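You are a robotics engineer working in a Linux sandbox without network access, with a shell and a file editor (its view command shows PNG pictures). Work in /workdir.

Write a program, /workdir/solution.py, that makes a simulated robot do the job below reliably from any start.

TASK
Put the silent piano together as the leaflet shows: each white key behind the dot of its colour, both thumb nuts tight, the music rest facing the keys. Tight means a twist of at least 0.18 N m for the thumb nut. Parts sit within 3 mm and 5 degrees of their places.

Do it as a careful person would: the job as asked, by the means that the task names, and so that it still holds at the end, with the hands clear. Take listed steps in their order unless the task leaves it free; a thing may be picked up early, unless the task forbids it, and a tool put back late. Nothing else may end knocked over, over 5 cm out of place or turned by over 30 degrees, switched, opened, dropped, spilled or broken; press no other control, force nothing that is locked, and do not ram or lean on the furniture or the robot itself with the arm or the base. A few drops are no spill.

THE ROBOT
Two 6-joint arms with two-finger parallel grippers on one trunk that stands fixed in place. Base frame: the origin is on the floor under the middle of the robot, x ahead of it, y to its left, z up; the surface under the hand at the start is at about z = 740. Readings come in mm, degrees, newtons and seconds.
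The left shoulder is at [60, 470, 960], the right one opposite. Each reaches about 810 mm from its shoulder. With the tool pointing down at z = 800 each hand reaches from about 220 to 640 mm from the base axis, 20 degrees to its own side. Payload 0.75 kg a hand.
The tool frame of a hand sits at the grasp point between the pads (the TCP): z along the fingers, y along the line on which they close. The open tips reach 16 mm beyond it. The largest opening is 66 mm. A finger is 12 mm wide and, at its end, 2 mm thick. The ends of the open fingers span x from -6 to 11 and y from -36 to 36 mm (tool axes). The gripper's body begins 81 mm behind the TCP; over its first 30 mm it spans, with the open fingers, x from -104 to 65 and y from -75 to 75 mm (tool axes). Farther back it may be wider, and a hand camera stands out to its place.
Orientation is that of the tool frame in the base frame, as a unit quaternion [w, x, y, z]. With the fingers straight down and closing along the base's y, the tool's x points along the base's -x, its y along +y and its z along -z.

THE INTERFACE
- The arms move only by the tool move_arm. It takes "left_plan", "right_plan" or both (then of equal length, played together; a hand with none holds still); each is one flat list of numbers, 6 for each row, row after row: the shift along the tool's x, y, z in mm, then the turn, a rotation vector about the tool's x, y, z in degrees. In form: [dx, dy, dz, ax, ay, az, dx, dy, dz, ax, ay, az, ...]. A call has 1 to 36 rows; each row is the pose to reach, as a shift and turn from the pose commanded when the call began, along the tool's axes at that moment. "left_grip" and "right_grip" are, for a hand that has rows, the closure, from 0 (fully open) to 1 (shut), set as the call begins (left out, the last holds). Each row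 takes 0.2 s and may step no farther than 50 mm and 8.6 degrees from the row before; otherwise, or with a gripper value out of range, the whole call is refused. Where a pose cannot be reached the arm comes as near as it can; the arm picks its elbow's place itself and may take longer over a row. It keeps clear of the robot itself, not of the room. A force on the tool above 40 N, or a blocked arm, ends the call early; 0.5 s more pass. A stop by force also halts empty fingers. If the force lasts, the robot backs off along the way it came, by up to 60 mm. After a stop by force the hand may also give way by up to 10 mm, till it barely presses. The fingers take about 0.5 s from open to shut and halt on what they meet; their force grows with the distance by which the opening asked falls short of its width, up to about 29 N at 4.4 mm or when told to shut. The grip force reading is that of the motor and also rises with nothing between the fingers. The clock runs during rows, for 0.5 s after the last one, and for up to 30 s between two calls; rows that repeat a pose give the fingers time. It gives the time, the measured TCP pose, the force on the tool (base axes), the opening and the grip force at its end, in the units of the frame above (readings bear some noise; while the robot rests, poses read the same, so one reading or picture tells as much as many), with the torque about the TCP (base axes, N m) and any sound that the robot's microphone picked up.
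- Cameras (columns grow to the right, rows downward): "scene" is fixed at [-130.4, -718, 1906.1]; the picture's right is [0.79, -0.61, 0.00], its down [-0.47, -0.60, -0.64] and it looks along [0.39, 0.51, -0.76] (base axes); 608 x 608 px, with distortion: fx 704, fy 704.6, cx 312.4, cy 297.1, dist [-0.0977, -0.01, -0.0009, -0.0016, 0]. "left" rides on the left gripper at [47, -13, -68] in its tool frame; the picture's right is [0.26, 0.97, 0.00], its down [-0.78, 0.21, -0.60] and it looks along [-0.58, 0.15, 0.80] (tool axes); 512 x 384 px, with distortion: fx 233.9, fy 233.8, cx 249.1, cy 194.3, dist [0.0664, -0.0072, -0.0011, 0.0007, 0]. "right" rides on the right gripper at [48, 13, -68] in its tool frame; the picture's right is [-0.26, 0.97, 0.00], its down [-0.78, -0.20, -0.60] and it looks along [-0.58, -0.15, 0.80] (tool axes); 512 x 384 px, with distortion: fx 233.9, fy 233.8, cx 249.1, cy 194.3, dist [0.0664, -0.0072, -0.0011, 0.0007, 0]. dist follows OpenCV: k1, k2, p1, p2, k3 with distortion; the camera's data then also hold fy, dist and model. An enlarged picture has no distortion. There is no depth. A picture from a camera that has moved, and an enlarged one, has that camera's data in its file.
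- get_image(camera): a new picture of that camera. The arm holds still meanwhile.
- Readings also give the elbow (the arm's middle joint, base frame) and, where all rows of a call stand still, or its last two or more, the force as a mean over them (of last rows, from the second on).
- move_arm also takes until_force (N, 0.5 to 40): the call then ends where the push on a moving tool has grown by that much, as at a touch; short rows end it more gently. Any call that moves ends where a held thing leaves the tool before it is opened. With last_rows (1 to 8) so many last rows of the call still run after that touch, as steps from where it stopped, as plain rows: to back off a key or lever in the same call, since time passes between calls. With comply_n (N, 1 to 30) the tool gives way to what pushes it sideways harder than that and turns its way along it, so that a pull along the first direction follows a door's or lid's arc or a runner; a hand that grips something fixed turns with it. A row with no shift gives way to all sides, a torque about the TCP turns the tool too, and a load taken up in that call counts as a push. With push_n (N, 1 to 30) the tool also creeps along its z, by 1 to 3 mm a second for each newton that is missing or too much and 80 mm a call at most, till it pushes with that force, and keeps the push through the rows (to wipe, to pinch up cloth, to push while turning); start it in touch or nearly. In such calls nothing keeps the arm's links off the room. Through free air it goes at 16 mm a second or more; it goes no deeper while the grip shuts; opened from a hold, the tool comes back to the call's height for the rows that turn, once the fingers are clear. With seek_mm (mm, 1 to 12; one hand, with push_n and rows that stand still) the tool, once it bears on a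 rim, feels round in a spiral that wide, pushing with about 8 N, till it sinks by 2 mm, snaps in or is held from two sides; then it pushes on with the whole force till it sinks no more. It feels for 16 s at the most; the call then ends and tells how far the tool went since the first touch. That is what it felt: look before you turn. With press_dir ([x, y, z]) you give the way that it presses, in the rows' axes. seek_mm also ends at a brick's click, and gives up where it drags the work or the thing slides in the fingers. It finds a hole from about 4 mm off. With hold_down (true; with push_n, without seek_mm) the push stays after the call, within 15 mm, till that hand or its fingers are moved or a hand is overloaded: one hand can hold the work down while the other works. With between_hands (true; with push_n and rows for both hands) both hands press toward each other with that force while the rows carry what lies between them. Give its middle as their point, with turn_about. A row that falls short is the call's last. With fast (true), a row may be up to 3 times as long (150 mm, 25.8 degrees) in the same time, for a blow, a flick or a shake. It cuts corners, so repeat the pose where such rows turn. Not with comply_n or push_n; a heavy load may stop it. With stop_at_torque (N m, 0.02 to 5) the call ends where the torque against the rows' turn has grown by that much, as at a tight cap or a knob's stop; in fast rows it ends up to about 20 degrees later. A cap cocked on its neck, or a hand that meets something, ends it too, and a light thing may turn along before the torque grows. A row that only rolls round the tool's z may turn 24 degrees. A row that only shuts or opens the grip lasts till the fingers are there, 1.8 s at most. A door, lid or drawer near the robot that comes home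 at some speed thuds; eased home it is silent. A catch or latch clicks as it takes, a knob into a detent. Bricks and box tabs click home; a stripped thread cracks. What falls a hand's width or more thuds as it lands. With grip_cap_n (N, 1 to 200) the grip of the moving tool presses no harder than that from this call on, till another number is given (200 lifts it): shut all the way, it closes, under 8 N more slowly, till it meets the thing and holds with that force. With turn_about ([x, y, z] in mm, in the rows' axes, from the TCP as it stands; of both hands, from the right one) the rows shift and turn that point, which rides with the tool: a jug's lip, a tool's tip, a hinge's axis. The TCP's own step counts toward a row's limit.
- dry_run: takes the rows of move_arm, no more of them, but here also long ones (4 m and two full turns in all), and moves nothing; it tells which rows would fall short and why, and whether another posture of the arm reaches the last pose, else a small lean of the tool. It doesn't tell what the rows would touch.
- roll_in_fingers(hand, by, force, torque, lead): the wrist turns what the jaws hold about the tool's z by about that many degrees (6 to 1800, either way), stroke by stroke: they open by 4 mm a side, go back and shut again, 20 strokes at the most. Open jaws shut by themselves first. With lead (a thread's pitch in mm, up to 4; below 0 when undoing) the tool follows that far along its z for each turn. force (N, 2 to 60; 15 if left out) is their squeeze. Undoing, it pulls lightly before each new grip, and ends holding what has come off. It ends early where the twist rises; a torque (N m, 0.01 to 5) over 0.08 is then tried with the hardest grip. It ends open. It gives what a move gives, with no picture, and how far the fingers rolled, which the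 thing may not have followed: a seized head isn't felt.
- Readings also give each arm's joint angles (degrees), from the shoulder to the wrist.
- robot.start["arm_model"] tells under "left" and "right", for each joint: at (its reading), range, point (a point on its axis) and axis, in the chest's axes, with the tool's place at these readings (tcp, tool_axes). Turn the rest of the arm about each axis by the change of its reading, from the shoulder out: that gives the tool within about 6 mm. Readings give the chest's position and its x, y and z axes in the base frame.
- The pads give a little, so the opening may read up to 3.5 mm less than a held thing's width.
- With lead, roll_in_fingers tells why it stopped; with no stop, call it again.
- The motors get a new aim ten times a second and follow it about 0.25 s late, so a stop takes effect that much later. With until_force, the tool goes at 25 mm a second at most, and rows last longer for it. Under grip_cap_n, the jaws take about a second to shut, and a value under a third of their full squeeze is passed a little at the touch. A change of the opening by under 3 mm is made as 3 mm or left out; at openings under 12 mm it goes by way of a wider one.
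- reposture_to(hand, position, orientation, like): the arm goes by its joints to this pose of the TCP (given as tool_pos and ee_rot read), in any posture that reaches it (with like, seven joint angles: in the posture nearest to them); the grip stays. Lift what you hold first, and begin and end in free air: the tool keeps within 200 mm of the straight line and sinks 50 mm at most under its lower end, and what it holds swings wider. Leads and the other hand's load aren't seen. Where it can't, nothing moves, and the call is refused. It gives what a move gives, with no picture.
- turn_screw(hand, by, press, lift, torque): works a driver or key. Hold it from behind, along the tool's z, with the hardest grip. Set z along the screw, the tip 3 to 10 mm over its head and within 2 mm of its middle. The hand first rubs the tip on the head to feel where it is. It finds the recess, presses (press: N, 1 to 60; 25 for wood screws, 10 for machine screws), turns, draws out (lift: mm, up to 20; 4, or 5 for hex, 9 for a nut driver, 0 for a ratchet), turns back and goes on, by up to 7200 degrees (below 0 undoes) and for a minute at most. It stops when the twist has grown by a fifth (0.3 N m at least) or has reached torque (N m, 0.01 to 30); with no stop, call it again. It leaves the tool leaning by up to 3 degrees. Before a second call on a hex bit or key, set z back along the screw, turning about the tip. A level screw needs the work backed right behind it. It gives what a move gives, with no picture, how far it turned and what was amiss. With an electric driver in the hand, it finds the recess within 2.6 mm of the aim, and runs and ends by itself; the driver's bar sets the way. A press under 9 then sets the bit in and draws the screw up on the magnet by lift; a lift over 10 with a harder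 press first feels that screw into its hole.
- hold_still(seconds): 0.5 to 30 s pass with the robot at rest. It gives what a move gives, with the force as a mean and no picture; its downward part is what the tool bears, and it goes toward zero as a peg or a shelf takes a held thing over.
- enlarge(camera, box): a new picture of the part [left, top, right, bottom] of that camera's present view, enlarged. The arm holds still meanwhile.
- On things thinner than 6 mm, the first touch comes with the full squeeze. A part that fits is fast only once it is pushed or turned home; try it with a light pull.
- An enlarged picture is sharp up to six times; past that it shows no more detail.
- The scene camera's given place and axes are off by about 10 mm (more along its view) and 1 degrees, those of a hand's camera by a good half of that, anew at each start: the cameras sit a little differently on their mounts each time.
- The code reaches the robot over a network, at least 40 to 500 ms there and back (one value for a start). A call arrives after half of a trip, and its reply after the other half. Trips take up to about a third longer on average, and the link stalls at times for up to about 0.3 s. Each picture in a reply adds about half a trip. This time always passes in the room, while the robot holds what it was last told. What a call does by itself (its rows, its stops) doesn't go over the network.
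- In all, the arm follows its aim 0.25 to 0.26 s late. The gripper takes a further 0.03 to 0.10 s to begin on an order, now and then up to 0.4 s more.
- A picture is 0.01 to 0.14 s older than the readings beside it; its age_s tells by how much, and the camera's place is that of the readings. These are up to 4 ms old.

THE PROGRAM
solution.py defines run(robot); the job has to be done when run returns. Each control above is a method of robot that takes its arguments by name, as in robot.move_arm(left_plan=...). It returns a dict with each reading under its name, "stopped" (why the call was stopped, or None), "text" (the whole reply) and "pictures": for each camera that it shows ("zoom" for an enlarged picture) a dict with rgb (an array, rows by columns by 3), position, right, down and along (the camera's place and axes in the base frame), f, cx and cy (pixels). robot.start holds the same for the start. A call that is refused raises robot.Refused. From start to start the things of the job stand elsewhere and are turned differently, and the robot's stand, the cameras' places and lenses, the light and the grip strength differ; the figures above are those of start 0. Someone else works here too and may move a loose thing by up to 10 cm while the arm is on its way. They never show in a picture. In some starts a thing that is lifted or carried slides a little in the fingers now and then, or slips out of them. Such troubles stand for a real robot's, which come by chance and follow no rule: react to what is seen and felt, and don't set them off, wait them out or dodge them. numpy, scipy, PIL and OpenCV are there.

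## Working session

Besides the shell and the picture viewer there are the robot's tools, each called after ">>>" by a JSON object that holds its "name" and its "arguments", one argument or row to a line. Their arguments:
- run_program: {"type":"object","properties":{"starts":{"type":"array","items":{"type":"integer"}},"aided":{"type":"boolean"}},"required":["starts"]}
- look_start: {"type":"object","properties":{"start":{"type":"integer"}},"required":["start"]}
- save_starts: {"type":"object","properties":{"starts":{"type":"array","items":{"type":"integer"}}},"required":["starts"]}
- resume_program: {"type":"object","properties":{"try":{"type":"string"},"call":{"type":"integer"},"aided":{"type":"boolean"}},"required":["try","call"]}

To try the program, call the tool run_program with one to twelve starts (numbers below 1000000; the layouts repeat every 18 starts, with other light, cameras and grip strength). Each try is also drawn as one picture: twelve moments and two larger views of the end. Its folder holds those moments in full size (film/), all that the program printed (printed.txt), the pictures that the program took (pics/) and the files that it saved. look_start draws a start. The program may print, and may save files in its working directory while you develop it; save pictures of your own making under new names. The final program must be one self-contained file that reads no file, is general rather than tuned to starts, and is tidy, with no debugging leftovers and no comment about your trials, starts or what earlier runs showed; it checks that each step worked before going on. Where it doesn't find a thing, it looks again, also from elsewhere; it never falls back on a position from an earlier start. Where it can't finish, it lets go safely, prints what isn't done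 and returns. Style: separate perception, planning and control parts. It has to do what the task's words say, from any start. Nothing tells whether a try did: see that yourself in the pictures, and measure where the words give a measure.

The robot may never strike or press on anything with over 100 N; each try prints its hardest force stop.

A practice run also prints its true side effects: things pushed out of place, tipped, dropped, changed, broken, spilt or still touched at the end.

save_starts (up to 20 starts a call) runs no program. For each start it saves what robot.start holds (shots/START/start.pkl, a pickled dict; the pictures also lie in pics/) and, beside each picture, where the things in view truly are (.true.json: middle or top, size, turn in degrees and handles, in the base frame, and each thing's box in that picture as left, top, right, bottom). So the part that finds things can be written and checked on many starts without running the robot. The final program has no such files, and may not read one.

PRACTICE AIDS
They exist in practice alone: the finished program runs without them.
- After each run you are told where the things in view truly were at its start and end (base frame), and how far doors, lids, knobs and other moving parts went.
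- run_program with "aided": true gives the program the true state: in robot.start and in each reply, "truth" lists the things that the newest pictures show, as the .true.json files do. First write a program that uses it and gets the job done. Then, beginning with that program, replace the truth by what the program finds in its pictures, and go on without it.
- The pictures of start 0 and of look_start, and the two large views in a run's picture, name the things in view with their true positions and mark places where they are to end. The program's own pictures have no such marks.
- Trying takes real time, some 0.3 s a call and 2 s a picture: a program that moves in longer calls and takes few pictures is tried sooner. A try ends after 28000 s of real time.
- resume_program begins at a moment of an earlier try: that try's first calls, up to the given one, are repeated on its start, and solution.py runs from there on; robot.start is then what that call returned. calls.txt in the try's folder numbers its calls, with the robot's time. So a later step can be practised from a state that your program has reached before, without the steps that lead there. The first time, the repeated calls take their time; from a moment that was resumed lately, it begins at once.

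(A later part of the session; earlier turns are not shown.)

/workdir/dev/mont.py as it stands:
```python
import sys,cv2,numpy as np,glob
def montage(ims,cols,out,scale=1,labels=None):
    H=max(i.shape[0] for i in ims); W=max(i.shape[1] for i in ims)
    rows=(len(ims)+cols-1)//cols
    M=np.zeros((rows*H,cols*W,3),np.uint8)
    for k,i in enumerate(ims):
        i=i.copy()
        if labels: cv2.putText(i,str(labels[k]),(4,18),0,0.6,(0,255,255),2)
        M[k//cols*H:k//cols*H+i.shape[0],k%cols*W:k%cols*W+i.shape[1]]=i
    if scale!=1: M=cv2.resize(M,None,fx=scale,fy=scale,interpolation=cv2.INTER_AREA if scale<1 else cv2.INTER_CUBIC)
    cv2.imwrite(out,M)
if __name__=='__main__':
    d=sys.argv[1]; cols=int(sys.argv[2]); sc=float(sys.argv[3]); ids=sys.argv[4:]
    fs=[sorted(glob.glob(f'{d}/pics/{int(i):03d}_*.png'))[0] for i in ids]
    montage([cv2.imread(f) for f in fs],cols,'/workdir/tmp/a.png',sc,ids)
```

```bash
cd /workdir && cat src/g_arm.py src/h_job.py
```

```text
# ======================================================================
# Control: the arms
# ======================================================================

class Arm:
    """One arm, steered joint by joint so that its sag and friction are made up for."""

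    WIDEST, BLOCKED = 66.0, 4.5
    WHOLE_PICTURE = [0.0, 0.0, 512.0, 384.0]
    LEAST_STEP = np.array([0.05, 0.06, 0.08, 0.15, 0.15, 0.15])
    RUN_UP = np.array([0.6, 0.0, 0.0, 0.8, 0.0, 1.0])

    def __init__(self, robot, hand):
        self.robot, self.hand = robot, hand
        start = robot.start
        shoulder = np.array(start["chest position"]) + start["arm_model"][hand]["point"][1]
        self.side = np.sign(shoulder[1])
        self.signs = np.array([-self.side, 1, 1, -self.side, 1, -self.side])
        self.nominal = Chain(shoulder)
        self.read(start)
        lens = start["pictures"][hand]
        camera = pose(lens["position"], orthonormal(np.array([lens["right"], lens["down"], lens["along"]]).T))
        self.chain = Chain(shoulder, inverse(self.nominal.tool(self.q)) @ camera)
        self.aim, self.wanted, self.since, self.direction = None, self.q, self.q, np.zeros(6)
        self.learned, self.give, self.table_colours = np.zeros((2, 6)), np.zeros(6), []

    def read(self, reply):
        """Take the joint angles from a reply, sharpened by the finer reading of the tool's pose."""
        w, x, y, z = reply[f"{self.hand}_ee_rot"]
        tool = pose(reply[f"{self.hand}_tool_pos"], Rotation.from_quat([x, y, z, w]).as_matrix())
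        q = self.signs * np.delete(reply[f"{self.hand}_joint angles"], 2)
        weights = 1 / np.array([0.12, 0.12, 0.12, 0.06, 0.06, 0.06])
        slopes = np.vstack([self.nominal.jacobian(q, tool) * weights[:, None], np.eye(6) / 0.035])
        misses = np.r_[to_vector(inverse(self.nominal.tool(q)) @ tool) * weights, np.zeros(6)]
        self.q = q + np.linalg.lstsq(slopes, misses, rcond=None)[0]
        self.opening = float(reply[f"{self.hand}_grip_width"])
        self.moment = np.array(reply[f"{self.hand}_moment"], float)

    def order(self, control, **arguments):
        """Give the robot an order that moves this arm, and read its reply."""
        try:
            reply = control(**arguments)
        except self.robot.Refused as refusal:
            self.aim = None
            raise Trouble(f"the {self.hand} arm refused a move ({refusal})") from refusal
        self.read(reply)
        return reply

    def tool(self):
        return self.chain.tool(self.q)

    def picture(self):
        """An undistorted picture, taken anew if the arm had not yet come to rest."""
        data = self.robot.enlarge(camera=self.hand, box=self.WHOLE_PICTURE)["pictures"]["zoom"]
        if np.linalg.norm(apply(self.nominal.tool(self.q), self.chain.mount[:3, 3]) - data["position"]) > 3:
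            self.read(self.robot.hold_still(seconds=0.5))
            data = self.robot.enlarge(camera=self.hand, box=self.WHOLE_PICTURE)["pictures"]["zoom"]
        colour = table_colour(data["rgb"])
        if colour is not None and len(self.table_colours) < 8:
            self.table_colours.append(colour)
        gain = COLOURS[TABLE] / np.median(self.table_colours or [COLOURS[TABLE]], axis=0)
        picture = Picture(data, self.hand, self.q, self.opening, gain)
        picture.place(self.chain, 4)
        return picture

    def anchor(self):
        """Command the pose that the arm stands in, so that later rows count from a known pose."""
        aim = self.nominal.tool(self.q - self.lag(self.q, np.zeros(6)))
        x, y, z, w = Rotation.from_matrix(aim[:3, :3]).as_quat()
        self.order(self.robot.reposture_to, hand=self.hand, position=aim[:3, 3].tolist(), orientation=[w, x, y, z],
                   like=np.insert(self.signs * self.q, 2, 0).tolist())
        self.aim, self.wanted, self.since, self.direction = aim, self.q, self.q, np.zeros(6)

    def lag(self, q, direction):
        """How far each joint stands beyond its command after moving that way (0: at rest)."""
        torque = self.nominal.gravity(q)
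        sag = 0.2 * np.array([0, 1, 0, 0, 0, 0]) + torque * (0, 0.125, 0.17, 1.3, 1.3, 0)
        friction = np.array([0.12, 0.15, 0.35, 0.15, 0.22, 0.25]) + np.abs(torque) * (0, 0.085, 0, 0, 0, 0)
        learned = ((1 + direction) * self.learned[0] + (1 - direction) * self.learned[1]) / 2
        return sag - direction * friction + learned - self.give

    def play(self, aims, **options):
        """Send commanded poses as rows, in as many calls as they need."""
        rows, most_turn = [], 25.0 if options.get("fast") else 8.3
        for aim in aims:
            last = rows[-1] if rows else self.aim
            distance, angle = gap(last, aim)
            count = int(max(distance / 48, angle / most_turn)) + 1
            rows += [between(last, aim, k / count) for k in range(1, count + 1)]
        while rows:
            count = 1
            while count < min(len(rows), 36) and gap(self.aim, rows[count])[1] < 178 - most_turn:
                count += 1
            plan = [float(value) for row in rows[:count] for value in to_vector(inverse(self.aim) @ row)]
            reply = self.order(self.robot.move_arm, **{f"{self.hand}_plan": plan}, **options)
            self.aim, rows = rows[count - 1], rows[count:]
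            if reply["stopped"]:
                self.aim = None
                raise Stopped(f"the {self.hand} arm was {reply['stopped']}")
            if "out of reach" in reply["text"]:
                self.aim = None
                if rows:
                    raise Trouble(f"the {self.hand} arm fell short")

    def in_reach(self, postures):
        if np.isnan(postures).any():
            raise Trouble(f"the {self.hand} arm can't reach that far")
        return postures

    def aims(self, postures):
        """What to command so that the joints pass through these postures."""
        aims = []
        for q in postures:
            moved = np.abs(q - self.since) > self.LEAST_STEP
            self.direction = np.where(moved, np.sign(q - self.since), self.direction)
            self.since, self.wanted = np.where(moved, q, self.since), q
            aims.append(self.nominal.tool(q - self.lag(q, self.direction)))
        return aims

    def paced(self, way, pace):
        """Postures along a way at up to `pace` mm a row, closer together toward its end."""
        tools = [self.nominal.tool(q) for q in self.in_reach(way)]
        lengths = [max(distance, 4.5 * angle * pace / 30, 1e-6) for distance, angle in map(gap, tools, tools[1:])]
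        marks = np.r_[0, np.cumsum(lengths)]
        stations, stride = [marks[-1]], min(pace, 2.0)
        while stations[0] > 1.3 * stride:
            stations.insert(0, stations[0] - stride)
            stride = min(pace, 2.2 * stride)
        return np.stack([np.interp(stations, marks, angles) for angles in way.T], axis=1)

    def follow(self, way, pace=30.0, **options):
        if self.aim is None:
            self.anchor()
        self.play(self.aims(self.paced(np.vstack([self.wanted, way]), pace)), **options)

    def goal(self):
        """The pose that the tool was last sent to."""
        return self.chain.tool(self.q if self.aim is None else self.wanted)

    def slide(self, T, pace=12.0, **options):
        """Move the tool straight to a pose."""
        self.follow(straight(self.chain, self.goal(), T), pace, **options)

    def rise(self, height, pace=12.0, **options):
        self.slide(self.chain.hoisted(self.goal(), height), pace, **options)

    def sweep(self, tools, **options):
        """Move the tool through poses, one a row."""
        if self.aim is None:
            self.anchor()
        self.play(self.aims(self.in_reach(self.chain.joints(np.stack(tools)))), **options)

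    def ease(self, T, height=12.0, up=UP):
        """Come down to a pose with every joint sliding one way, which makes its friction repeatable."""
        if self.aim is None:
            self.anchor()
        top, goal, below = (self.chain.joints(pose(z * up) @ T) for z in (height, 0, -height))
        onward = np.where(below >= goal, 1, -1)
        start = top - onward * np.maximum(self.RUN_UP - onward * (goal - top), 0) * (self.RUN_UP > 0)
        postures = np.vstack([self.paced(np.stack([self.wanted, start]), 12.0), self.paced(np.stack([start, goal]), 3.5)])
        self.play(self.aims(postures))
        if (self.tool() - T)[:3, 3] @ up < self.BLOCKED:
            miss = np.clip(self.q - goal, -0.6, 0.6) * np.array([self.direction > 0, self.direction < 0])
            self.learned = np.clip(self.learned + 0.3 * miss, -0.9, 0.9)

    def haul(self, T):
        """Move toward a pose against a heavy load. What the joints give under it is added to the commands that follow."""
        self.slide(T, 8.0)
        self.give = self.give + (self.wanted - self.q) * (1, 1, 1, 1, 1, 0)
        self.wanted = self.since = self.q

    def relax(self):
        """Stop pulling at a load, and stay where the tool has got to."""
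        self.give = np.zeros(6)
        self.anchor()

    def rub(self, centre, radius=2.0):
        """Take the tool once round a small level circle about a pose."""
        self.sweep([shift(radius * np.cos(a), radius * np.sin(a)) @ centre for a in np.linspace(0, 2 * np.pi, 11)] + [centre])

    def closure(self, opening):
        return {f"{self.hand}_grip": float(np.clip(1 - opening / self.WIDEST, 0, 1))}

    def grip(self, opening, **options):
        if self.aim is None:
            self.anchor()
        self.play([self.aim], **self.closure(opening), **options)


# ======================================================================
# Control: moving about and looking over the table
# ======================================================================

class Rig:
    """Both arms and the scene they work in."""

    CELLS = grid(np.arange(220.0, 821, 30), np.arange(-720.0, 721, 30), [TABLE_Z])

    def __init__(self, robot):
        self.arms = {hand: Arm(robot, hand) for hand in HANDS}
        self.scene = Scene({hand: arm.chain for hand, arm in self.arms.items()})
        self.views = {hand: Views(arm.chain, arm.side) for hand, arm in self.arms.items()}
        self.lenses, self.survey_pictures = {}, []
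        self.sought = self.unseen = self.used = None

    def travel(self, arm, goal, opening=None):
        """Go to a posture by a free way, with the other arm out of the way."""
        for other in self.arms.values():
            if other is not arm:
                self.park(other)
        self.go(arm, goal, opening)

    def go(self, arm, goal, opening=None):
        load = self.scene.held()
        load = load if load and load.holder == arm.hand else None
        ways = (route(arm.chain, Relief(self.scene, reserved=reserved), arm.q, arm.in_reach(goal), max(arm.opening, opening or 0), load)
                for reserved in (self.scene.berths(), ()))
        way = next((way for way in ways if way is not None), None)
        if way is None:
            raise Trouble(f"no free way for the {arm.hand} arm")
        arm.follow(way, 22.0 if load else 36.0, **(arm.closure(opening) if opening else {}))
        if load:
            load.pose = arm.tool() @ load.in_hand

    def park(self, arm):
        place = np.array([300.0, arm.side * 470.0, 960.0])
        if np.linalg.norm(arm.tool()[:3, 3] - place) > 60:
            goal = arm.chain.joints(pointing(place, 180))
            self.go(arm, np.r_[goal[:5], np.clip(arm.q[5], -150, 150)])

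    def look_from(self, arm, posture):
        self.travel(arm, posture, Arm.WIDEST)
        picture = self.lenses[arm.hand] = arm.picture()
        if self.scene.table is None:
            self.scene.study(picture)
            self.survey_pictures.append(picture.table_only())
        else:
            self.scene.review(picture)
        return picture

    def best_view(self, points, interest, used):
        """The free arm and the unused posture that would show the most of interest."""
        held = self.scene.held()
        worth = {hand: views.worth(self.lenses[hand], points, interest, self.arms[hand].q) * ~used[hand]
                 for hand, views in self.views.items() if not (held and held.holder == hand)}
        hand = max(worth, key=lambda hand: worth[hand].max())
        best = worth[hand].argmax()
        used[hand] |= self.views[hand].travel(self.views[hand].postures[best]) < 25
        return self.arms[hand], self.views[hand].postures[best]

    def no_views(self):
        return {hand: np.zeros(len(views.postures), bool) for hand, views in self.views.items()}

    def views_of(self, shape, T, count):
        """Pictures of a shape at T from one place after another."""
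        points, used = apply(T, underside(shape)), self.no_views()
        for _ in range(count):
            arm, posture = self.best_view(points, np.ones(len(points)), used)
            self.travel(arm, posture, Arm.WIDEST)
            yield arm.picture()

    def survey(self):
        """Calibrate both arms on the bed, then look around until every part is found."""
        scene = self.scene
        for arm in self.arms.values():
            arm.grip(Arm.WIDEST)
            self.lenses[arm.hand] = arm.picture()
        interest = np.exp(-((self.CELLS[:, 0] - 450) / 220) ** 2 - (self.CELLS[:, 1] / 200) ** 2)
        for arm in self.arms.values():
            views = self.views[arm.hand]
            used = np.zeros(len(views.postures), bool)
            for _ in range(12):
                sightings = sum(hand == arm.hand and landmark == scene.bed.landmark
                                for hand, _, landmark, *_ in scene.calibration.sightings)
                if scene.bed.pose is None:
                    sight = views.sight(self.lenses[arm.hand], self.CELLS, 520)
                    best = (sight @ interest).argmax()
                    interest[sight[best]] *= 0.5
                elif sightings < 2 or scene.calibration.doubt(arm.hand) > 0.6:
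                    best = self.telling_view(arm, used, sightings)
                else:
                    break
                used[best] = True
                self.look_from(arm, views.postures[best])
        if scene.bed.pose is None:
            raise Trouble("the key bed is not to be seen")
        self.search(least=4, most=26)
        scene.table = TableMap(self.survey_pictures, scene)

    def telling_view(self, arm, used, sightings):
        """The view of the bed that would tell the most about an arm's errors."""
        scene, views, bed = self.scene, self.views[arm.hand], self.scene.bed
        shown = views.sight(self.lenses[arm.hand], apply(bed.pose, bed.template.points), 460).mean(1) * ~used
        choices = np.nonzero(shown >= min(0.55, 0.9 * shown.max()) if sightings else shown == shown.max())[0]
        noise = 2 * scene.calibration.MODEL_ERROR
        gains = [np.linalg.slogdet(noise + scene.calibration.spread(arm.hand, q, bed.pose, bed.landmark))[1]
                 for q in views.postures[choices]]
        return choices[np.argmax(gains + 2 * shown[choices] - views.travel(arm.q)[choices] / 300)]

    def search(self, least=0, most=16):
        """Look at the table from new places, the likeliest first, until no part is missing."""
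        scene = self.scene
        if set(scene.missing()) != self.sought:
            self.unseen, self.used = np.ones(len(self.CELLS)), self.no_views()
        for count in range(most):
            if count >= least and not scene.missing():
                break
            points = scene.next_hint() if count < 3 or count % 2 else None
            if points is None:
                points, interest = self.CELLS, self.unseen * scene.likelihood(self.CELLS)
            else:
                interest = np.ones(len(points))
            self.unseen *= scene.still_open(self.look_from(*self.best_view(points, interest, self.used)), self.CELLS)
        self.sought = set(scene.missing())
```

```bash
cd /workdir && cat src/f_moves.py | sed -n 1,250p
```

```text
# ======================================================================
# Planning: which hand takes which part how, and where it puts it
# ======================================================================

Hold = namedtuple("Hold", "hand grasp hold cost")
Pick = namedtuple("Pick", "part hand grasp cost spot")
Delivery = namedtuple("Delivery", "pose seat lift")
Exchange = namedtuple("Exchange", "pose hand grasp cost")
Slide = namedtuple("Slide", "goal hand grasp cost")
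HOVER = 36.0
STANDOFF = 110.0
LEAST_STROKE = 60
NUT_CLEAR = NUT_SIZE + 20
RELAY_COST = 1.5
TRIES_PER_HOLD = 3


def strain(chain, tools, margin=3.0):
    """How hard tool poses, and those just above them, are to reach: 0 at ease, infinite out of reach."""
    q = chain.joints(np.stack([tools, raised(tools, HOVER)]))
    stretch = np.maximum(52 - q[..., 2], 0) / 20
    cramp = np.maximum(14 - np.minimum(q - chain.LOW, chain.HIGH - q)[..., [0, 1, 3, 4, 5]], 0) / 12
    cost = stretch ** 2 + (cramp ** 2).sum(-1)
    return np.where((chain.slack(q) > margin) & (q[..., 2] > 19 + 2 * margin), cost, np.inf).max(0)


def stroke_range(chain, relief, axis, hold):
    """How far (degrees) a hand that holds a nut can swing about its upright `axis`, clockwise and back."""
    limits = []
    for sign in (-1, 1):
        angles = sign * np.arange(0.0, 330.0, 5.0)
        tools = np.stack([axis @ turn("z", angle) @ hold for angle in angles])
        q, room = chain.joints(raised(tools, 8)), relief.room(tools, hand_points(round(NUT_CLEAR))[1])
        good = (chain.slack(q) > 2) & (q[:, 2] > min(26, q[0, 2] - 4)) & (room > min(6, room[0] - 1))
        good[1:] &= np.abs(np.diff(q, axis=0)).max(1) < 20
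        limits.append(angles[max(np.argmin(np.r_[good, False]) - 1, 0)])
    return limits


class Planner:
    """Chooses grasps and places for the scene as it stands."""

    SPOTS = np.stack([shift(x, y, TABLE_Z) @ turn("z", yaw) for x, y, yaw
                      in grid(np.arange(225.0, 620, 26), np.arange(-420.0, 421, 28), np.arange(0.0, 360, 30))])
    BESIDE_BED = np.stack([turn("z", side) @ shift(x, y) @ turn("z", yaw) for side, x, y, yaw
                           in grid((0, 180), np.arange(-160.0, 161, 20), np.arange(156.0, 200, 5), (0, 90, 180, 270))])

    MEETINGS = np.stack([shift(x, y, TABLE_Z + z) @ turn("z", yaw) @ turn("x", roll) for x, y, z, yaw, roll
                         in grid((290, 340, 390, 440), (-110, 0, 110), (100, 140, 180), (-20, 0, 20, 160, 180, 200), range(0, 360, 15))])

    def __init__(self, scene):
        self.scene, self.chains, self.relief = scene, scene.chains, Relief(scene)
        self.known_takers = {}

    def seating(self, part, hand, grasp, hold, margin=3.0):
        """The best way to seat a part that is held so, and its cost."""
        options = [(np.inf, None)]
        for seat in self.scene.open_seats(part) if grasp.exact else ():
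            goals = seat.poses(self.scene.bed.pose)
            tools = raised(goals, min(seat.depth, 12)) @ hold
            costs = strain(self.chains[hand], tools, margin) + grasp.cost
            lifts = np.maximum(2.0 - self.relief.hand_room(goals @ hold, grasp.release), 0.0)
            costs[lifts > max(seat.depth - 5 - margin, 4 - margin)] = np.inf
            if part.kind == "nut":
                steps = LEAST_STROKE // 15
                costs = np.max([np.roll(costs, step) for step in range(steps + 1)], axis=0)
                roll = self.chains[hand].joints(tools)[:, 5]
                costs = costs + np.nan_to_num(roll + 170) / 600 + 2.5 * bool(grasp.tilt)
                costs[~(np.roll(roll, steps) > roll)] = np.inf
            best = costs.argmin()
            options.append((costs[best], Delivery(goals[best], seat, lifts[best])))
        return min(options, key=lambda option: option[0])

    def takers(self, part):
        """The hands and grasps that can seat a part, with their costs."""
        if (part.kind, part.note) not in self.known_takers:
            costs, takers = {}, []
            for hand, grasp in product(HANDS, [grasp for grasp in part.grasps if grasp.exact]):
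                key = (hand, grasp.tilt if part.kind == "nut" else grasp)
                if key not in costs:
                    costs[key] = self.seating(part, hand, grasp, grasp.hold)[0]
                takers.append(Hold(hand, grasp, grasp.hold, costs[key] + self.scene.misfits[hand, grasp]))
            self.known_takers[part.kind, part.note] = [taker for taker in takers if taker.cost < np.inf]
        return self.known_takers[part.kind, part.note]

    def givers(self, part, without=()):
        """The hands and grasps that can lift a part from where it lies, with their costs."""
        relief = Relief(self.scene, without=[part, *without])
        facing = {grasp: part.pose[2, :3] @ grasp.outward for grasp in part.grasps if not (grasp.rescue and part.flat())}
        grasps = [grasp for grasp in facing if facing[grasp] > 0.6 and relief.hand_room(grasp.tool(part.pose), grasp.opening) > 1]
        givers = (Hold(hand, grasp, grasp.hold, strain(self.chains[hand], grasp.tool(part.pose)) + 0.3 * grasp.cost
                       + 4 * (1 - facing[grasp]) + part.failures[hand, grasp]) for hand, grasp in product(HANDS, grasps))
        return [giver for giver in givers if giver.cost < np.inf]

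    def direct(self, part):
        """The best way to take a part straight to its seat."""
        seating = {(taker.hand, taker.grasp): taker.cost for taker in self.takers(part)}
        picks = [Pick(part, hand, grasp, cost + seating.get((hand, grasp), np.inf), None)
                 for hand, grasp, _, cost in self.givers(part)]
        return min(picks, key=lambda pick: pick.cost, default=Pick(part, None, None, np.inf, None))

    def free_spots(self, part, relief):
        """Where on the table a part could lie, and what each place costs."""
        base = underside(part.shape)
        base = np.c_[base, np.ones(len(base))][base[:, 2] < 1]
        spots = np.concatenate([self.SPOTS, level(self.scene.bed.pose) @ self.BESIDE_BED])
        spots = self.SPOTS[::1 if part.holder else 12] if part.kind == "nut" else spots
        spots = spots[self.scene.table.from_edge(spots @ np.r_[part.shape.middle, 1]) > 20]
        spots = spots[self.scene.table.from_edge(base @ np.swapaxes(spots, 1, 2)).min(1) > 6]
        spots = spots[relief.room(spots, base[:, :3]) > -1]
        middles = (spots @ np.r_[part.shape.middle, 1])[:, :3]
        tight = relief.room(spots, base[:, :3] + 8 * np.sign(base[:, :3] - part.shape.middle) * (1, 1, 0)) < -1
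        costs = np.linalg.norm(middles - part.pose[:3, 3], axis=1) / 600 + 15 / self.scene.table.from_edge(middles) + 0.5 * tight
        for shape, T in self.scene.berths() if part.kind != "rest" else ():
            costs += shape.contains((base @ np.swapaxes(inverse(T) @ spots, 1, 2))[..., :3], 15).any(1)
        return spots, costs + sum(3.0 * (np.linalg.norm(middles - spot, axis=1) < 90) for spot in self.scene.bad_spots)

    def relay(self, part, givers, without=(), reserved=(), takers=None):
        """The best spot on the table for one of the `givers` to leave a part for a hand that can seat it."""
        relief, takers = Relief(self.scene, [part, *without], reserved), takers or self.takers(part)
        spots, costs = self.free_spots(part, relief)
        best = Pick(part, None, None, np.inf, None)
        if not (givers and takers and len(spots)):
            return best
        give, take = (np.array([strain(self.chains[way.hand], spots @ way.hold) + way.cost for way in ways])
                      for ways in (givers, takers))

        def cheapest(ways, prices, spot, margin):
            free = (k for k in np.argsort(prices)[:np.isfinite(prices).sum()]
                    if relief.hand_room(spot @ ways[k].hold, ways[k].grasp.opening + margin) > 1)
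            return next(((ways[k], prices[k]) for k in free), (None, np.inf))

        bounds = costs + give.min(0) + take.min(0)
        for index in np.argsort(bounds):
            if bounds[index] >= best.cost - 0.1:
                break
            giver, price = cheapest(givers, give[:, index], spots[index], 0)
            cost = costs[index] + price + cheapest(takers, take[:, index], spots[index], 6)[1]
            if cost < best.cost:
                best = Pick(part, giver.hand, giver.grasp, cost, spots[index])
        return best

    def uncover(self, part):
        """The move that clears away a neighbour which keeps every hand from a part."""
        others = [other for other in self.scene.parts if other.kind in STEPS and other.loose() and other is not part]
        for other in sorted(others, key=lambda other: gap(other.pose, part.pose)[0])[:4]:
            if self.givers(part, [other]):
                pick = self.relay(other, self.givers(other), reserved=[(part.shape.padded(90, 90), part.pose)])
                if pick.spot is not None:
                    return pick
        raise Trouble(f"no hand can get at the {part.name}")

    def make_room(self, part):
        """The move that clears away what keeps a part from being taken or passed on."""
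        if not self.givers(part):
            return self.uncover(part)
        for kinds in (("nut",), ("nut", "rail"), STEPS):
            movable = [other for other in self.scene.parts if other.kind in kinds and other.loose() and other is not part]
            wish = self.relay(part, self.givers(part), movable)
            if wish.spot is not None:
                room = part.shape.padded(22, 10)
                outline = apply(wish.spot, underside(room))
                for other in sorted(movable, key=lambda other: -other.covers(outline, 10).sum())[:2]:
                    pick = self.relay(other, self.givers(other), reserved=[(room, wish.spot)])
                    if pick.spot is not None and other.covers(outline, 10).any():
                        return pick
        raise Trouble(f"no hand can get the {part.name} to its place")

    def next_pick(self, parts):
        """The part to fetch next, if need be only to pass it on by way of the table."""
        parts = sorted(parts, key=lambda part: abs(part.pose[1, 3]))
        best = min(map(self.direct, parts), key=lambda pick: pick.cost)
        for part in parts:
            toll = RELAY_COST * (1 + part.relays)
            if best.cost > min((taker.cost for taker in self.takers(part)), default=np.inf) + toll:
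                pick = self.relay(part, self.givers(part))
                if pick.cost + toll < best.cost:
                    return pick
        return best if best.cost < np.inf else self.make_room(parts[0])

    def rescue(self, part):
        """The best way to take up a part that has fallen over or onto something."""
        best = Pick(part, None, None, np.inf, None)
        for giver in sorted(self.givers(part), key=lambda giver: giver.cost + giver.grasp.quarter_turns)[:12]:
            cost = giver.cost + (self.exchange(part, giver).cost if giver.grasp.quarter_turns else 0.5 * giver.grasp.exact)
            if cost < best.cost:
                best = Pick(part, giver.hand, giver.grasp, cost, None)
        return best

    def inspection(self, part):
        """The hand and the grasp that come most easily over a part that is on its pins."""
        ways = [Hold(hand, grasp, grasp.hold, strain(self.chains[hand], grasp.tool(part.pose)) + grasp.cost)
                for hand, grasp in product(HANDS, part.grasps) if grasp.exact and self.relief.hand_room(grasp.tool(part.pose, 14), 0) > 0]
        return min(ways, key=lambda way: way.cost, default=Hold(None, None, None, np.inf))

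    def drag(self, part):
        """How a fingertip can drag a part that no grasp reaches: the hand, its pose on the part, and the shift."""
        relief, outline = Relief(self.scene, without=[part]), underside(part.shape)
        moves = np.stack([apply(turn("z", heading), (30, 0, 0)) for heading in range(0, 360, 30)])
        places = apply(part.pose, outline) + moves[:, None]
        crowding = np.minimum(relief.wide[relief.cells(places)], 30).mean(1) + 30 * (self.scene.table.from_edge(places).min(1) < 10)
        move = moves[np.argsort(crowding)[part.relays % 3]]
        tools = {grasp: part.pose @ part.touch(grasp) for grasp in part.grasps if part.pose[2, :3] @ grasp.outward > 0.6}
        costs = {(hand, grasp): strain(self.chains[hand], np.stack([tool, pose(move) @ tool])).max() + abs(grasp.tilt) / 30
                 + part.failures[hand, grasp] for hand, (grasp, tool) in product(HANDS, tools.items())
                 if relief.hand_room(np.stack([tool, pose(move) @ tool]), 0).min() > -2}
        if min(costs.values(), default=np.inf) == np.inf:
            raise Trouble(f"no hand can get at the {part.name}")
        hand, grasp = min(costs, key=costs.get)
        part.failures[hand, grasp] += 1
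        return hand, tools[grasp], move

    def exchange(self, part, giver):
        """Where and how the other hand can take a part over, from a face that is nearer to its top."""
        hand, best = HANDS[1 - HANDS.index(giver.hand)], Exchange(None, None, None, np.inf)
        poses = self.MEETINGS @ part.lies[0].pose
        costs = (poses[:, 2, 3] - TABLE_Z) / 200

        def effort(hand, grasp, hold):
            chain, tools = self.chains[hand], poses @ hold
            drawn_back = poses @ pose(STANDOFF * grasp.outward) @ hold
            outboard = np.sign(chain.shoulder[1]) * (poses[:, 1, :3] @ grasp.outward)
            able = (outboard > 0.4) & (chain.slack(chain.joints(drawn_back)) > 3)
            able[able] = self.relief.room(tools[able], hand_bulk()) > 20
            return np.where(able, strain(chain, tools), np.inf)

        costs = costs + effort(giver.hand, giver.grasp, giver.hold)
        costs[self.relief.room(poses, underside(part.shape)) < 30] = np.inf
        poses, costs = poses[costs < np.inf], costs[costs < np.inf]
        prices = {grasp: grasp.cost + 3 * grasp.quarter_turns + part.failures[hand, grasp] for grasp in part.grasps
                  if grasp.quarter_turns < giver.grasp.quarter_turns and (grasp.rescue or part.kind == "rest")}
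        for grasp in sorted(prices, key=prices.get) if len(poses) else ():
            if prices[grasp] + costs.min() < best.cost and hands_apart(giver.hold, grasp.hold):
                totals = costs + prices[grasp] + effort(hand, grasp, grasp.hold)
                if totals.min() < best.cost:
                    best = Exchange(poses[totals.argmin()], hand, grasp, totals.min())
        return best

    def delivery(self, part, due):
        """Where the held part goes: to its seat if that is `due` and the hand can get it there, else to the table."""
        hold = Hold(part.holder, part.grasp, inverse(part.in_hand), 0.0)
        cost, delivery = self.seating(part, *hold[:3], margin=0.0)
        if due and cost < np.inf and part.misses < TRIES_PER_HOLD:
            return delivery
        landing, takers = part.grasp.landing, None
        if not stands_flat(raised(landing, TABLE_Z)):
            takers = [Hold(hand, grasp, landing @ grasp.hold, grasp.cost) for hand, grasp in product(HANDS, part.grasps)
                      if grasp.rescue and landing[2, :3] @ grasp.outward > 0.7]
```

```bash
cd /workdir && cat dev/trace.py dev/e9.py dev/lib.py tmp/w.py
```

```text
# ---------------------------------------------------------------- development only
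import pickle, time, traceback, os
np.set_printoptions(precision=2, suppress=True, linewidth=200)
LOG = {'calls': [], 'pics': 0}; LAST = {}
NOTES = open('notes.txt', 'w')
def note(*a): print('[%d %.0f]' % (len(LOG['calls']), LOG.get('clock', 0)), *a, file=NOTES, flush=True)
CAP = [2300]
class Spy:
    def __init__(s, r): s.r = r; s.start = r.start; s.Refused = r.Refused
    def __getattr__(s, n):
        def f(**kw):
            if LOG.get('clock', 0) > CAP[0]: raise TimeoutError('cap')
            rep = getattr(s.r, n)(**kw)
            LOG['calls'].append((n, kw, {k: v for k, v in rep.items() if k != 'pictures'})); LOG['clock'] = rep.get('clock', LOG.get('clock', 0))
            if n == 'enlarge': LAST.update(rep['pictures']['zoom'], hand=kw['camera'], call=len(LOG['calls']), truth=rep.get('truth')); LOG['pics'] += 1
            elif n != 'get_image':
                lines = [t for t in rep['text'].split('\n') if not t.startswith(('left_', 'right_', 'chest', 'clock')) and 'joints allow' not in t and t.strip()]
                if rep.get('stopped') or 'reach' in rep['text'] or n not in ('move_arm', 'reposture_to') or 'sound' in rep['text'] or 'heard' in rep['text']: note(n, rep.get('stopped'), lines)
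            return rep
        return f
_picture = Arm.picture
def picture(self, *a, **k):
    p = _picture(self, *a, **k); p.number = LOG['pics'] - 1
    LAST.update(q=p.q, opening=p.opening, gain=COLOURS[TABLE] / np.median(self.table_colours or [COLOURS[TABLE]], axis=0), parts=snapshot(JOB[0]))
    pickle.dump(LAST, open('p_%d.pkl' % p.number, 'wb')); return p
Arm.picture = picture
JOB = []
def snapshot(job):
    sc = job.scene
    return [(p.name, p.pose, p.holder, p.in_hand, None if p.seat is None else sc.seats.index(p.seat), None if p.grasp is None else p.grasps.index(p.grasp), p.last_pose) for p in sc.parts]
def state(job):
    return dict(chains={h: (a.chain.shoulder, a.chain.mount, a.chain.errors.copy()) for h, a in job.arms.items()},
                parts=snapshot(job), learned={h: a.learned.copy() for h, a in job.arms.items()},
                colours={h: list(a.table_colours) for h, a in job.arms.items()}, table=None if job.scene.table is None else (job.scene.table.inland, job.scene.table.heights))
def traced(cls, name, before=None, after=None):
    f = getattr(cls, name)
    def g(self, *a, **k):
        b = before(self, *a, **k) if before else None
        try: r = f(self, *a, **k)
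        except Trouble as e:
            if not getattr(e, 'noted', 0): e.noted = 1; note('TROUBLE in', name, e)
            raise
        if after: after(self, b, r, *a, **k)
        return r
    setattr(cls, name, g)
def gdesc(part, g):
    tip = (g.hold @ PAD)[:3, 3]; return '%.0f,%.0f,%.0f/%d yaw%.0f' % (*tip, g.tilt, yaw_of(g.hold)) + (' rescue%s' % g.outward.round() if g.rescue else '')
traced(Job, 'fetch', lambda s, pk: note('FETCH', pk.part.name, pk.hand, gdesc(pk.part, pk.grasp), 'cost %.1f' % pk.cost, 'at', pk.part.pose[:2, 3], '' if pk.spot is None else 'relay to %s' % pk.spot[:2, 3]))
traced(Job, 'insert', lambda s, p, d: note('INSERT', p.name, d.seat.pose[:3, 3], 'lift %.1f' % d.lift, 'q', s.arms[p.holder].chain.joints(d.pose @ inverse(p.in_hand)).round()))
traced(Job, 'set_down', lambda s, p, T: note('SET DOWN', p.name, T[:2, 3]))
traced(Job, 'step')
traced(Job, 'drag', lambda s, p: note('DRAG', p.name, p.pose[:3, 3], p.pose[2, :3]))
traced(Rig, 'look_from', None, lambda s, b, r, arm, q: note('look', arm.hand, 'pic', r.number, 'doubt %.2f' % s.scene.calibration.doubt(arm.hand), 'missing', [p.name[:5] for p in s.scene.missing()] if len(s.scene.missing()) < 6 else len(s.scene.missing())))
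traced(Arm, 'ease', None, lambda s, b, r, T, *a: note('  ease', to_vector(pose(-T[:3, 3]) @ s.tool() @ pose(rotation=T[:3, :3].T)), 'dq', s.q - s.chain.joints(T), s.direction.astype(int)))
traced(Arm, 'grip', None, lambda s, b, r, o, **k: note('  grip', o, '->', s.opening))
FITS = []
traced(Scene, 'close_fit', None, lambda s, b, r, *a: FITS.append('%d/%.2f' % (r.count, r.share)))
def fits(): t = ' '.join(FITS); FITS.clear(); return t
traced(Scene, 'confirm', lambda s, pic, p: p.pose, lambda s, b, r, pic, p: note('  confirm', p.name, 'pic', pic.number, to_vector(inverse(b) @ p.pose), fits()))
traced(Scene, 'measure_hold', lambda s, pic, p: p.in_hand, lambda s, b, r, pic, p: note('  hold pic', pic.number, to_vector(inverse(b) @ p.in_hand), fits()))
traced(Scene, 'above_seat', None, lambda s, b, r, pic, p, seat: note('  above_seat pic', pic.number, r, seat.offsets(s.bed.pose, p.pose).ravel(), fits()))
def _off(s, b, r, arm, p):
    seat = min(s.scene.open_seats(p), key=lambda seat: np.abs(seat.offsets(s.scene.bed.pose, p.pose)[:, :2]).max()); note('  offsets', seat.offsets(s.scene.bed.pose, p.pose).ravel())
traced(Job, 'sight_on_bed', None, _off)
def run(robot):
    t0, c0 = time.time(), time.process_time(); spy = Spy(robot); job = Job(spy); job.robot = spy; JOB.append(job)
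    try: main(job)
    except Exception: print(traceback.format_exc()[-700:]); note(traceback.format_exc())
    finally:
        LOG['state'] = state(job); LOG['start'] = dict(robot.start); pickle.dump(LOG, open('log.pkl', 'wb'))
        print('real %.0f cpu %.0f pics %d' % (time.time() - t0, time.process_time() - c0, LOG['pics']), 'mem', __import__('resource').getrusage(0).ru_maxrss // 1024)
def restore(job, S):
    sc = job.scene
    for h, a in job.arms.items():
        a.chain.shoulder, a.chain.mount, a.chain.errors = S['chains'][h][0], S['chains'][h][1], S['chains'][h][2].copy(); a.table_colours = list(S['colours'][h]); a.learned = S['learned'][h].copy()
    for p, (n, T, holder, in_hand, seat, grasp, *_) in zip(sc.parts, S['parts']):
        p.pose, p.last_pose, p.holder, p.in_hand, p.grasp = T, T, holder, in_hand, None if grasp is None else p.grasps[grasp]
        if seat is not None: sc.join(p, sc.seats[seat])
    t = sc.table = TableMap.__new__(TableMap); t.inland, t.heights = S['table']
def surveyed(job):
    key = '/workdir/cache/%s.pkl' % '_'.join('%.1f' % v for v in job.robot.start['pictures']['scene']['position'])
    if os.path.exists(key):
        restore(job, pickle.load(open(key, 'rb'))); job.home = level(job.scene.bed.pose)
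        for a in job.arms.values(): a.grip(66.0); job.lenses[a.hand] = a.picture()
    else:
        job.survey(); LOG['surveyed'] = (key, state(job))
def zoom(arm,P,size):
    C=arm.chain.camera(arm.q); X=apply(inverse(C),P); u=X[:2]/X[2]*234+[249,194]; w=np.clip(size/X[2]*234/2,45,250)
    u=np.clip(u,[w,w*.75],[512-w,384-w*.75]); return arm.picture([u[0]-w,u[1]-w*.75,u[0]+w,u[1]+w*.75])
traced(Scene, 'find_again', None, lambda s, b, r, pic, p: note('  find_again', p.name, 'pic', pic.number, None if p.pose is None else (p.pose[:3, 3].round(), p.pose[2, :3]), fits()))
traced(Scene, 'sight_offered', lambda s, pic, p: p.pose, lambda s, b, r, pic, p: note('  offered pic', pic.number, to_vector(inverse(b) @ p.pose), fits()))
traced(Job, 'hand_over', lambda s, p: note('HAND OVER', p.name), lambda s, b, r, p: note('  handed', p.holder, gdesc(p, p.grasp), p.pose[:3, 3], [a.q.round() for a in s.arms.values()]))
_feel = Screwing.feel
def feel(self):
    for k, t in enumerate(_feel(self)):
        note('  feel', t, '' if self.idle_torques is None else round(t - self.idle_torques[k], 2)); yield t
Screwing.feel = feel
traced(Screwing, 'twist_taken', None, lambda s, b, r: note('  twist taken', r))
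traced(Screwing, 'comes_off', None, lambda s, b, r: note('  comes_off', r))
traced(Job, 'slide_bed', lambda s, sl: note('SLIDE', sl.hand, gdesc(s.scene.rail, sl.grasp), s.scene.bed.pose[:2, 3], round(yaw_of(s.scene.bed.pose), 1), '->', sl.goal[:2, 3], round(yaw_of(sl.goal), 1)), lambda s, b, r, sl: note('  slid', s.scene.bed.pose[:2, 3], round(yaw_of(s.scene.bed.pose), 1)))
traced(Job, 'check_on_pins', lambda s, p, seat, way: note('CHECK ON PINS', p.name, way.hand))
traced(Job, 'lower', lambda s, *a: note('  LOWER'), lambda s, b, r, arm, p, d: note('  lowered', d.seat.offsets(s.scene.bed.pose, arm.tool() @ p.in_hand).ravel()))
traced(Arm, 'rub', lambda s, *a: note('  RUB'))
traced(Arm, 'haul', lambda s, T: s.tool(), lambda s, b, r, T: note('  haul', (T - b)[:3, 3], 'went', (s.tool() - b)[:3, 3], 'give', s.give, 'open', s.opening, 'force', np.round(LOG['calls'][-1][2].get(s.hand + '_contact_force', 0))))
traced(Job, 'tow', None, lambda s, b, r, *a: note('  tow', r))
traced(Scene, 'follow_bed', lambda s, pic: s.bed.pose, lambda s, b, r, pic: note('  bed pic', pic.number, to_vector(inverse(b) @ s.bed.pose), fits()))
traced(Scene, 'height_on_stud', None, lambda s, b, r, pic, nut, h: note('  on_stud pic', pic.number, r, 'thought %.1f' % h, nut.stud.offsets(s.bed.pose, nut.pose).ravel(), fits()))
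traced(Screwing, 'start', lambda s: note('SCREW start stroke', s.stroke, 'end', s.end, 'tilt', s.nut.grasp.tilt))
traced(Screwing, 'held_at', None, lambda s, b, r: note('  on stud', r))
traced(Screwing, 'twist', lambda s, *a, **k: (s.grip_point(), s.angle()), lambda s, b, r, c, by, move=0, *a, **k: note('  twist', by, 'stop', r, 'turned %.0f' % (s.angle() - b[1]), 'from', b[0] - s.nut_point(), 'dragged', s.grip_point() - b[0], 'pull', move, 'h %.1f' % s.height))
traced(Screwing, 'regrip'); traced(Screwing, 'tighten')
traced(Job, 'recover', lambda s: note('RECOVER'))
traced(Scene, 'join', lambda s, p, seat: note('SEATED', p.name))
def main(job):
    job.survey(); LOG['surveyed'] = state(job); note('SURVEYED', [(p.name[:3], None if p.pose is None else p.pose[:2, 3].round().tolist()) for p in job.scene.parts]); print('survey %.0f' % LOG['clock'], end='; ')
    for kind in STEPS:
        try: job.fit_all(kind); print('%s %.0f' % (kind, LOG['clock']), end='; ')
        except (Trouble, job.robot.Refused) as e:
            out = '%s FAILED (%d left) %s %.0f' % (kind, len(job.unseated(kind)), e, LOG['clock']); note(out); print(out, end='; ')
            if kind in ('rail',) or job.scene.held(): break
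    job.withdraw()
import os; os.environ["OMP_NUM_THREADS"]=os.environ["OPENBLAS_NUM_THREADS"]="1"
import sys,json,glob,pickle,time; sys.path.insert(0,'/workdir/dev')
for f in sorted(glob.glob('/workdir/src/*.py')): exec(compile(open(f).read(),f,'exec'))
from mont import montage
np.set_printoptions(precision=2,suppress=True,linewidth=200)
def camT(p): return pose(p['position'],orthonormal(np.array([p['right'],p['down'],p['along']]).T))
def read(r,h):
    q=r[h+'_ee_rot']; return pose(r[h+'_tool_pos'],Rotation.from_quat([q[1],q[2],q[3],q[0]]).as_matrix())
def overlay(pic,bodies,sc=1,reach=1.5):
    im=cv2.resize(np.clip(pic.rgb,0,255).astype(np.uint8)[...,::-1],None,fx=sc,fy=sc,interpolation=cv2.INTER_CUBIC)
    for k,(shape,T) in enumerate(bodies):
        e=Edges(pic,shape,T,bodies[:k]+bodies[k+1:])
        if not len(e.ids): continue
        e.search(T,reach*max(1,pic.f/400)); uv=pic.pixels_of(apply(T,e.points)); m=np.full(len(uv),9.); m[e.found]=np.abs(e.misses(T)[0])/e.slack[e.found]
        for q,mm,f in zip(uv,m,e.found): cv2.circle(im,tuple(np.round((q+.5)*sc-.5).astype(int).tolist()),1,(0,255,0) if mm<.7 else (0,255,255) if f else (0,0,255),-1)
    return im
class Pics:
    def __init__(s,run):
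        os.makedirs(run+'/p',exist_ok=True)
        for f in glob.glob(run+'/p_*.pkl'): os.rename(f,f.replace('/p_','/p/'))
        s.run=run; s.ids=sorted(int(os.path.basename(f)[:-4]) for f in glob.glob(run+'/p/*.pkl')); s.n=len(s.ids)
    def __len__(s): return s.n
    def __getitem__(s,n): return pickle.load(open('%s/p/%d.pkl'%(s.run,n),'rb'))
def load(run):
    L=pickle.load(open(run+'/log.pkl','rb')); ch={}
    if not isinstance(L['pics'],list): L['pics']=Pics(run)
    for h,(s,m,e) in L['state']['chains'].items(): ch[h]=Chain(s,m); ch[h].errors=e.copy()
    def pic(n,margin=4):
        d=L['pics'][n]; p=Picture(d,d['hand'],d['q'],d['opening'],d['gain']); p.place(ch[d['hand']],margin); p.number=n; return p
    return L,ch,pic
def tri(obs):
    A=np.zeros((3,3)); b=np.zeros(3); R=[]
    for p,uv in obs:
        d=unit(p.rays(np.array(uv,float))); M=np.eye(3)-np.outer(d,d); A+=M; b+=M@p.pose[:3,3]; R.append((M,p.pose[:3,3]))
    X=np.linalg.solve(A,b); return X,max(np.linalg.norm(M@(X-o)) for M,o in R)
def ortho(p,T,z,xr,yr,res=0.2):
    xs,ys=np.arange(*xr,res),np.arange(*yr,res)[::-1]; P=np.stack([*np.meshgrid(xs,ys),np.full((len(ys),len(xs)),z)],-1)
    uv=p.pixels_of(apply(T,P)).astype(np.float32); return cv2.remap(np.clip(p.rgb,0,255).astype(np.uint8)[...,::-1],uv[...,0],uv[...,1],cv2.INTER_CUBIC)
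def wire(p,bodies,sc=1,im=None):
    im=cv2.resize(np.clip(p.rgb,0,255).astype(np.uint8)[...,::-1],None,fx=sc,fy=sc,interpolation=cv2.INTER_CUBIC) if im is None else im
    for shape,T in bodies:
        for q in p.pixels_of(apply(T,shape.points)):
            if np.abs(q).max()<3000: cv2.circle(im,tuple(np.round((q+.5)*sc-.5).astype(int).tolist()),0,(0,255,0),-1)
    return im
_SC=[]; _BED={}
def scene_at(L,ch,n,fresh=False):
    if not _SC or fresh: _SC[:]=[Scene(ch)]
    sc=_SC[0]; sc.chains=ch; rows=L['pics'][n]['parts'] if n is not None else L['state']['parts']
    for p,(nm,T,holder,in_hand,seat,grasp,*last) in zip(sc.parts,rows):
        p.pose,p.last_pose,p.holder,p.in_hand,p.grasp=T,last[0] if last else T,holder,in_hand,None if grasp is None or grasp>=len(p.grasps) else p.grasps[grasp]
        p.seat=None if seat is None else sc.seats[seat]
    key=tuple(r[4] for r in rows)
    if key not in _BED: sc.join(sc.bed,None); _BED[key]=(sc.bed.shape,sc.bed.template)
    sc.bed.shape,sc.bed.template=_BED[key]
    if L['state']['table'] is not None: t=sc.table=TableMap.__new__(TableMap); t.inland,t.heights=L['state']['table']
    return sc
"""w.py run n,n,n [scale] [x0 x1 y0 y1]: pictures with the modelled edges"""
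import sys; exec(open('/workdir/dev/lib.py').read())
L,ch,pic=load('/workdir/runs/'+sys.argv[1]); ims=[]; s=float(sys.argv[3]) if len(sys.argv)>3 else 1; bx=list(map(int,sys.argv[4:8])) or [0,512,0,384]
for n in map(int,sys.argv[2].split(',')):
    sc=scene_at(L,ch,n); p=pic(n); h=sc.held()
    if h: h.pose=ch[h.holder].tool(L['pics'][n]['q'])@h.in_hand if h.holder==p.hand else h.pose
    im=overlay(p,sc.bodies(),sc=s)[int(bx[2]*s):int(bx[3]*s),int(bx[0]*s):int(bx[1]*s)].copy(); cv2.putText(im,str(n),(5,20),0,.7,(255,255,0),2); ims.append(im)
c=max(1,int(1560//ims[0].shape[1]))
while len(ims)%c: ims.append(ims[0]*0)
cv2.imwrite('/workdir/tmp/v.png',np.vstack([np.hstack(ims[i:i+c]) for i in range(0,len(ims),c)]))
```

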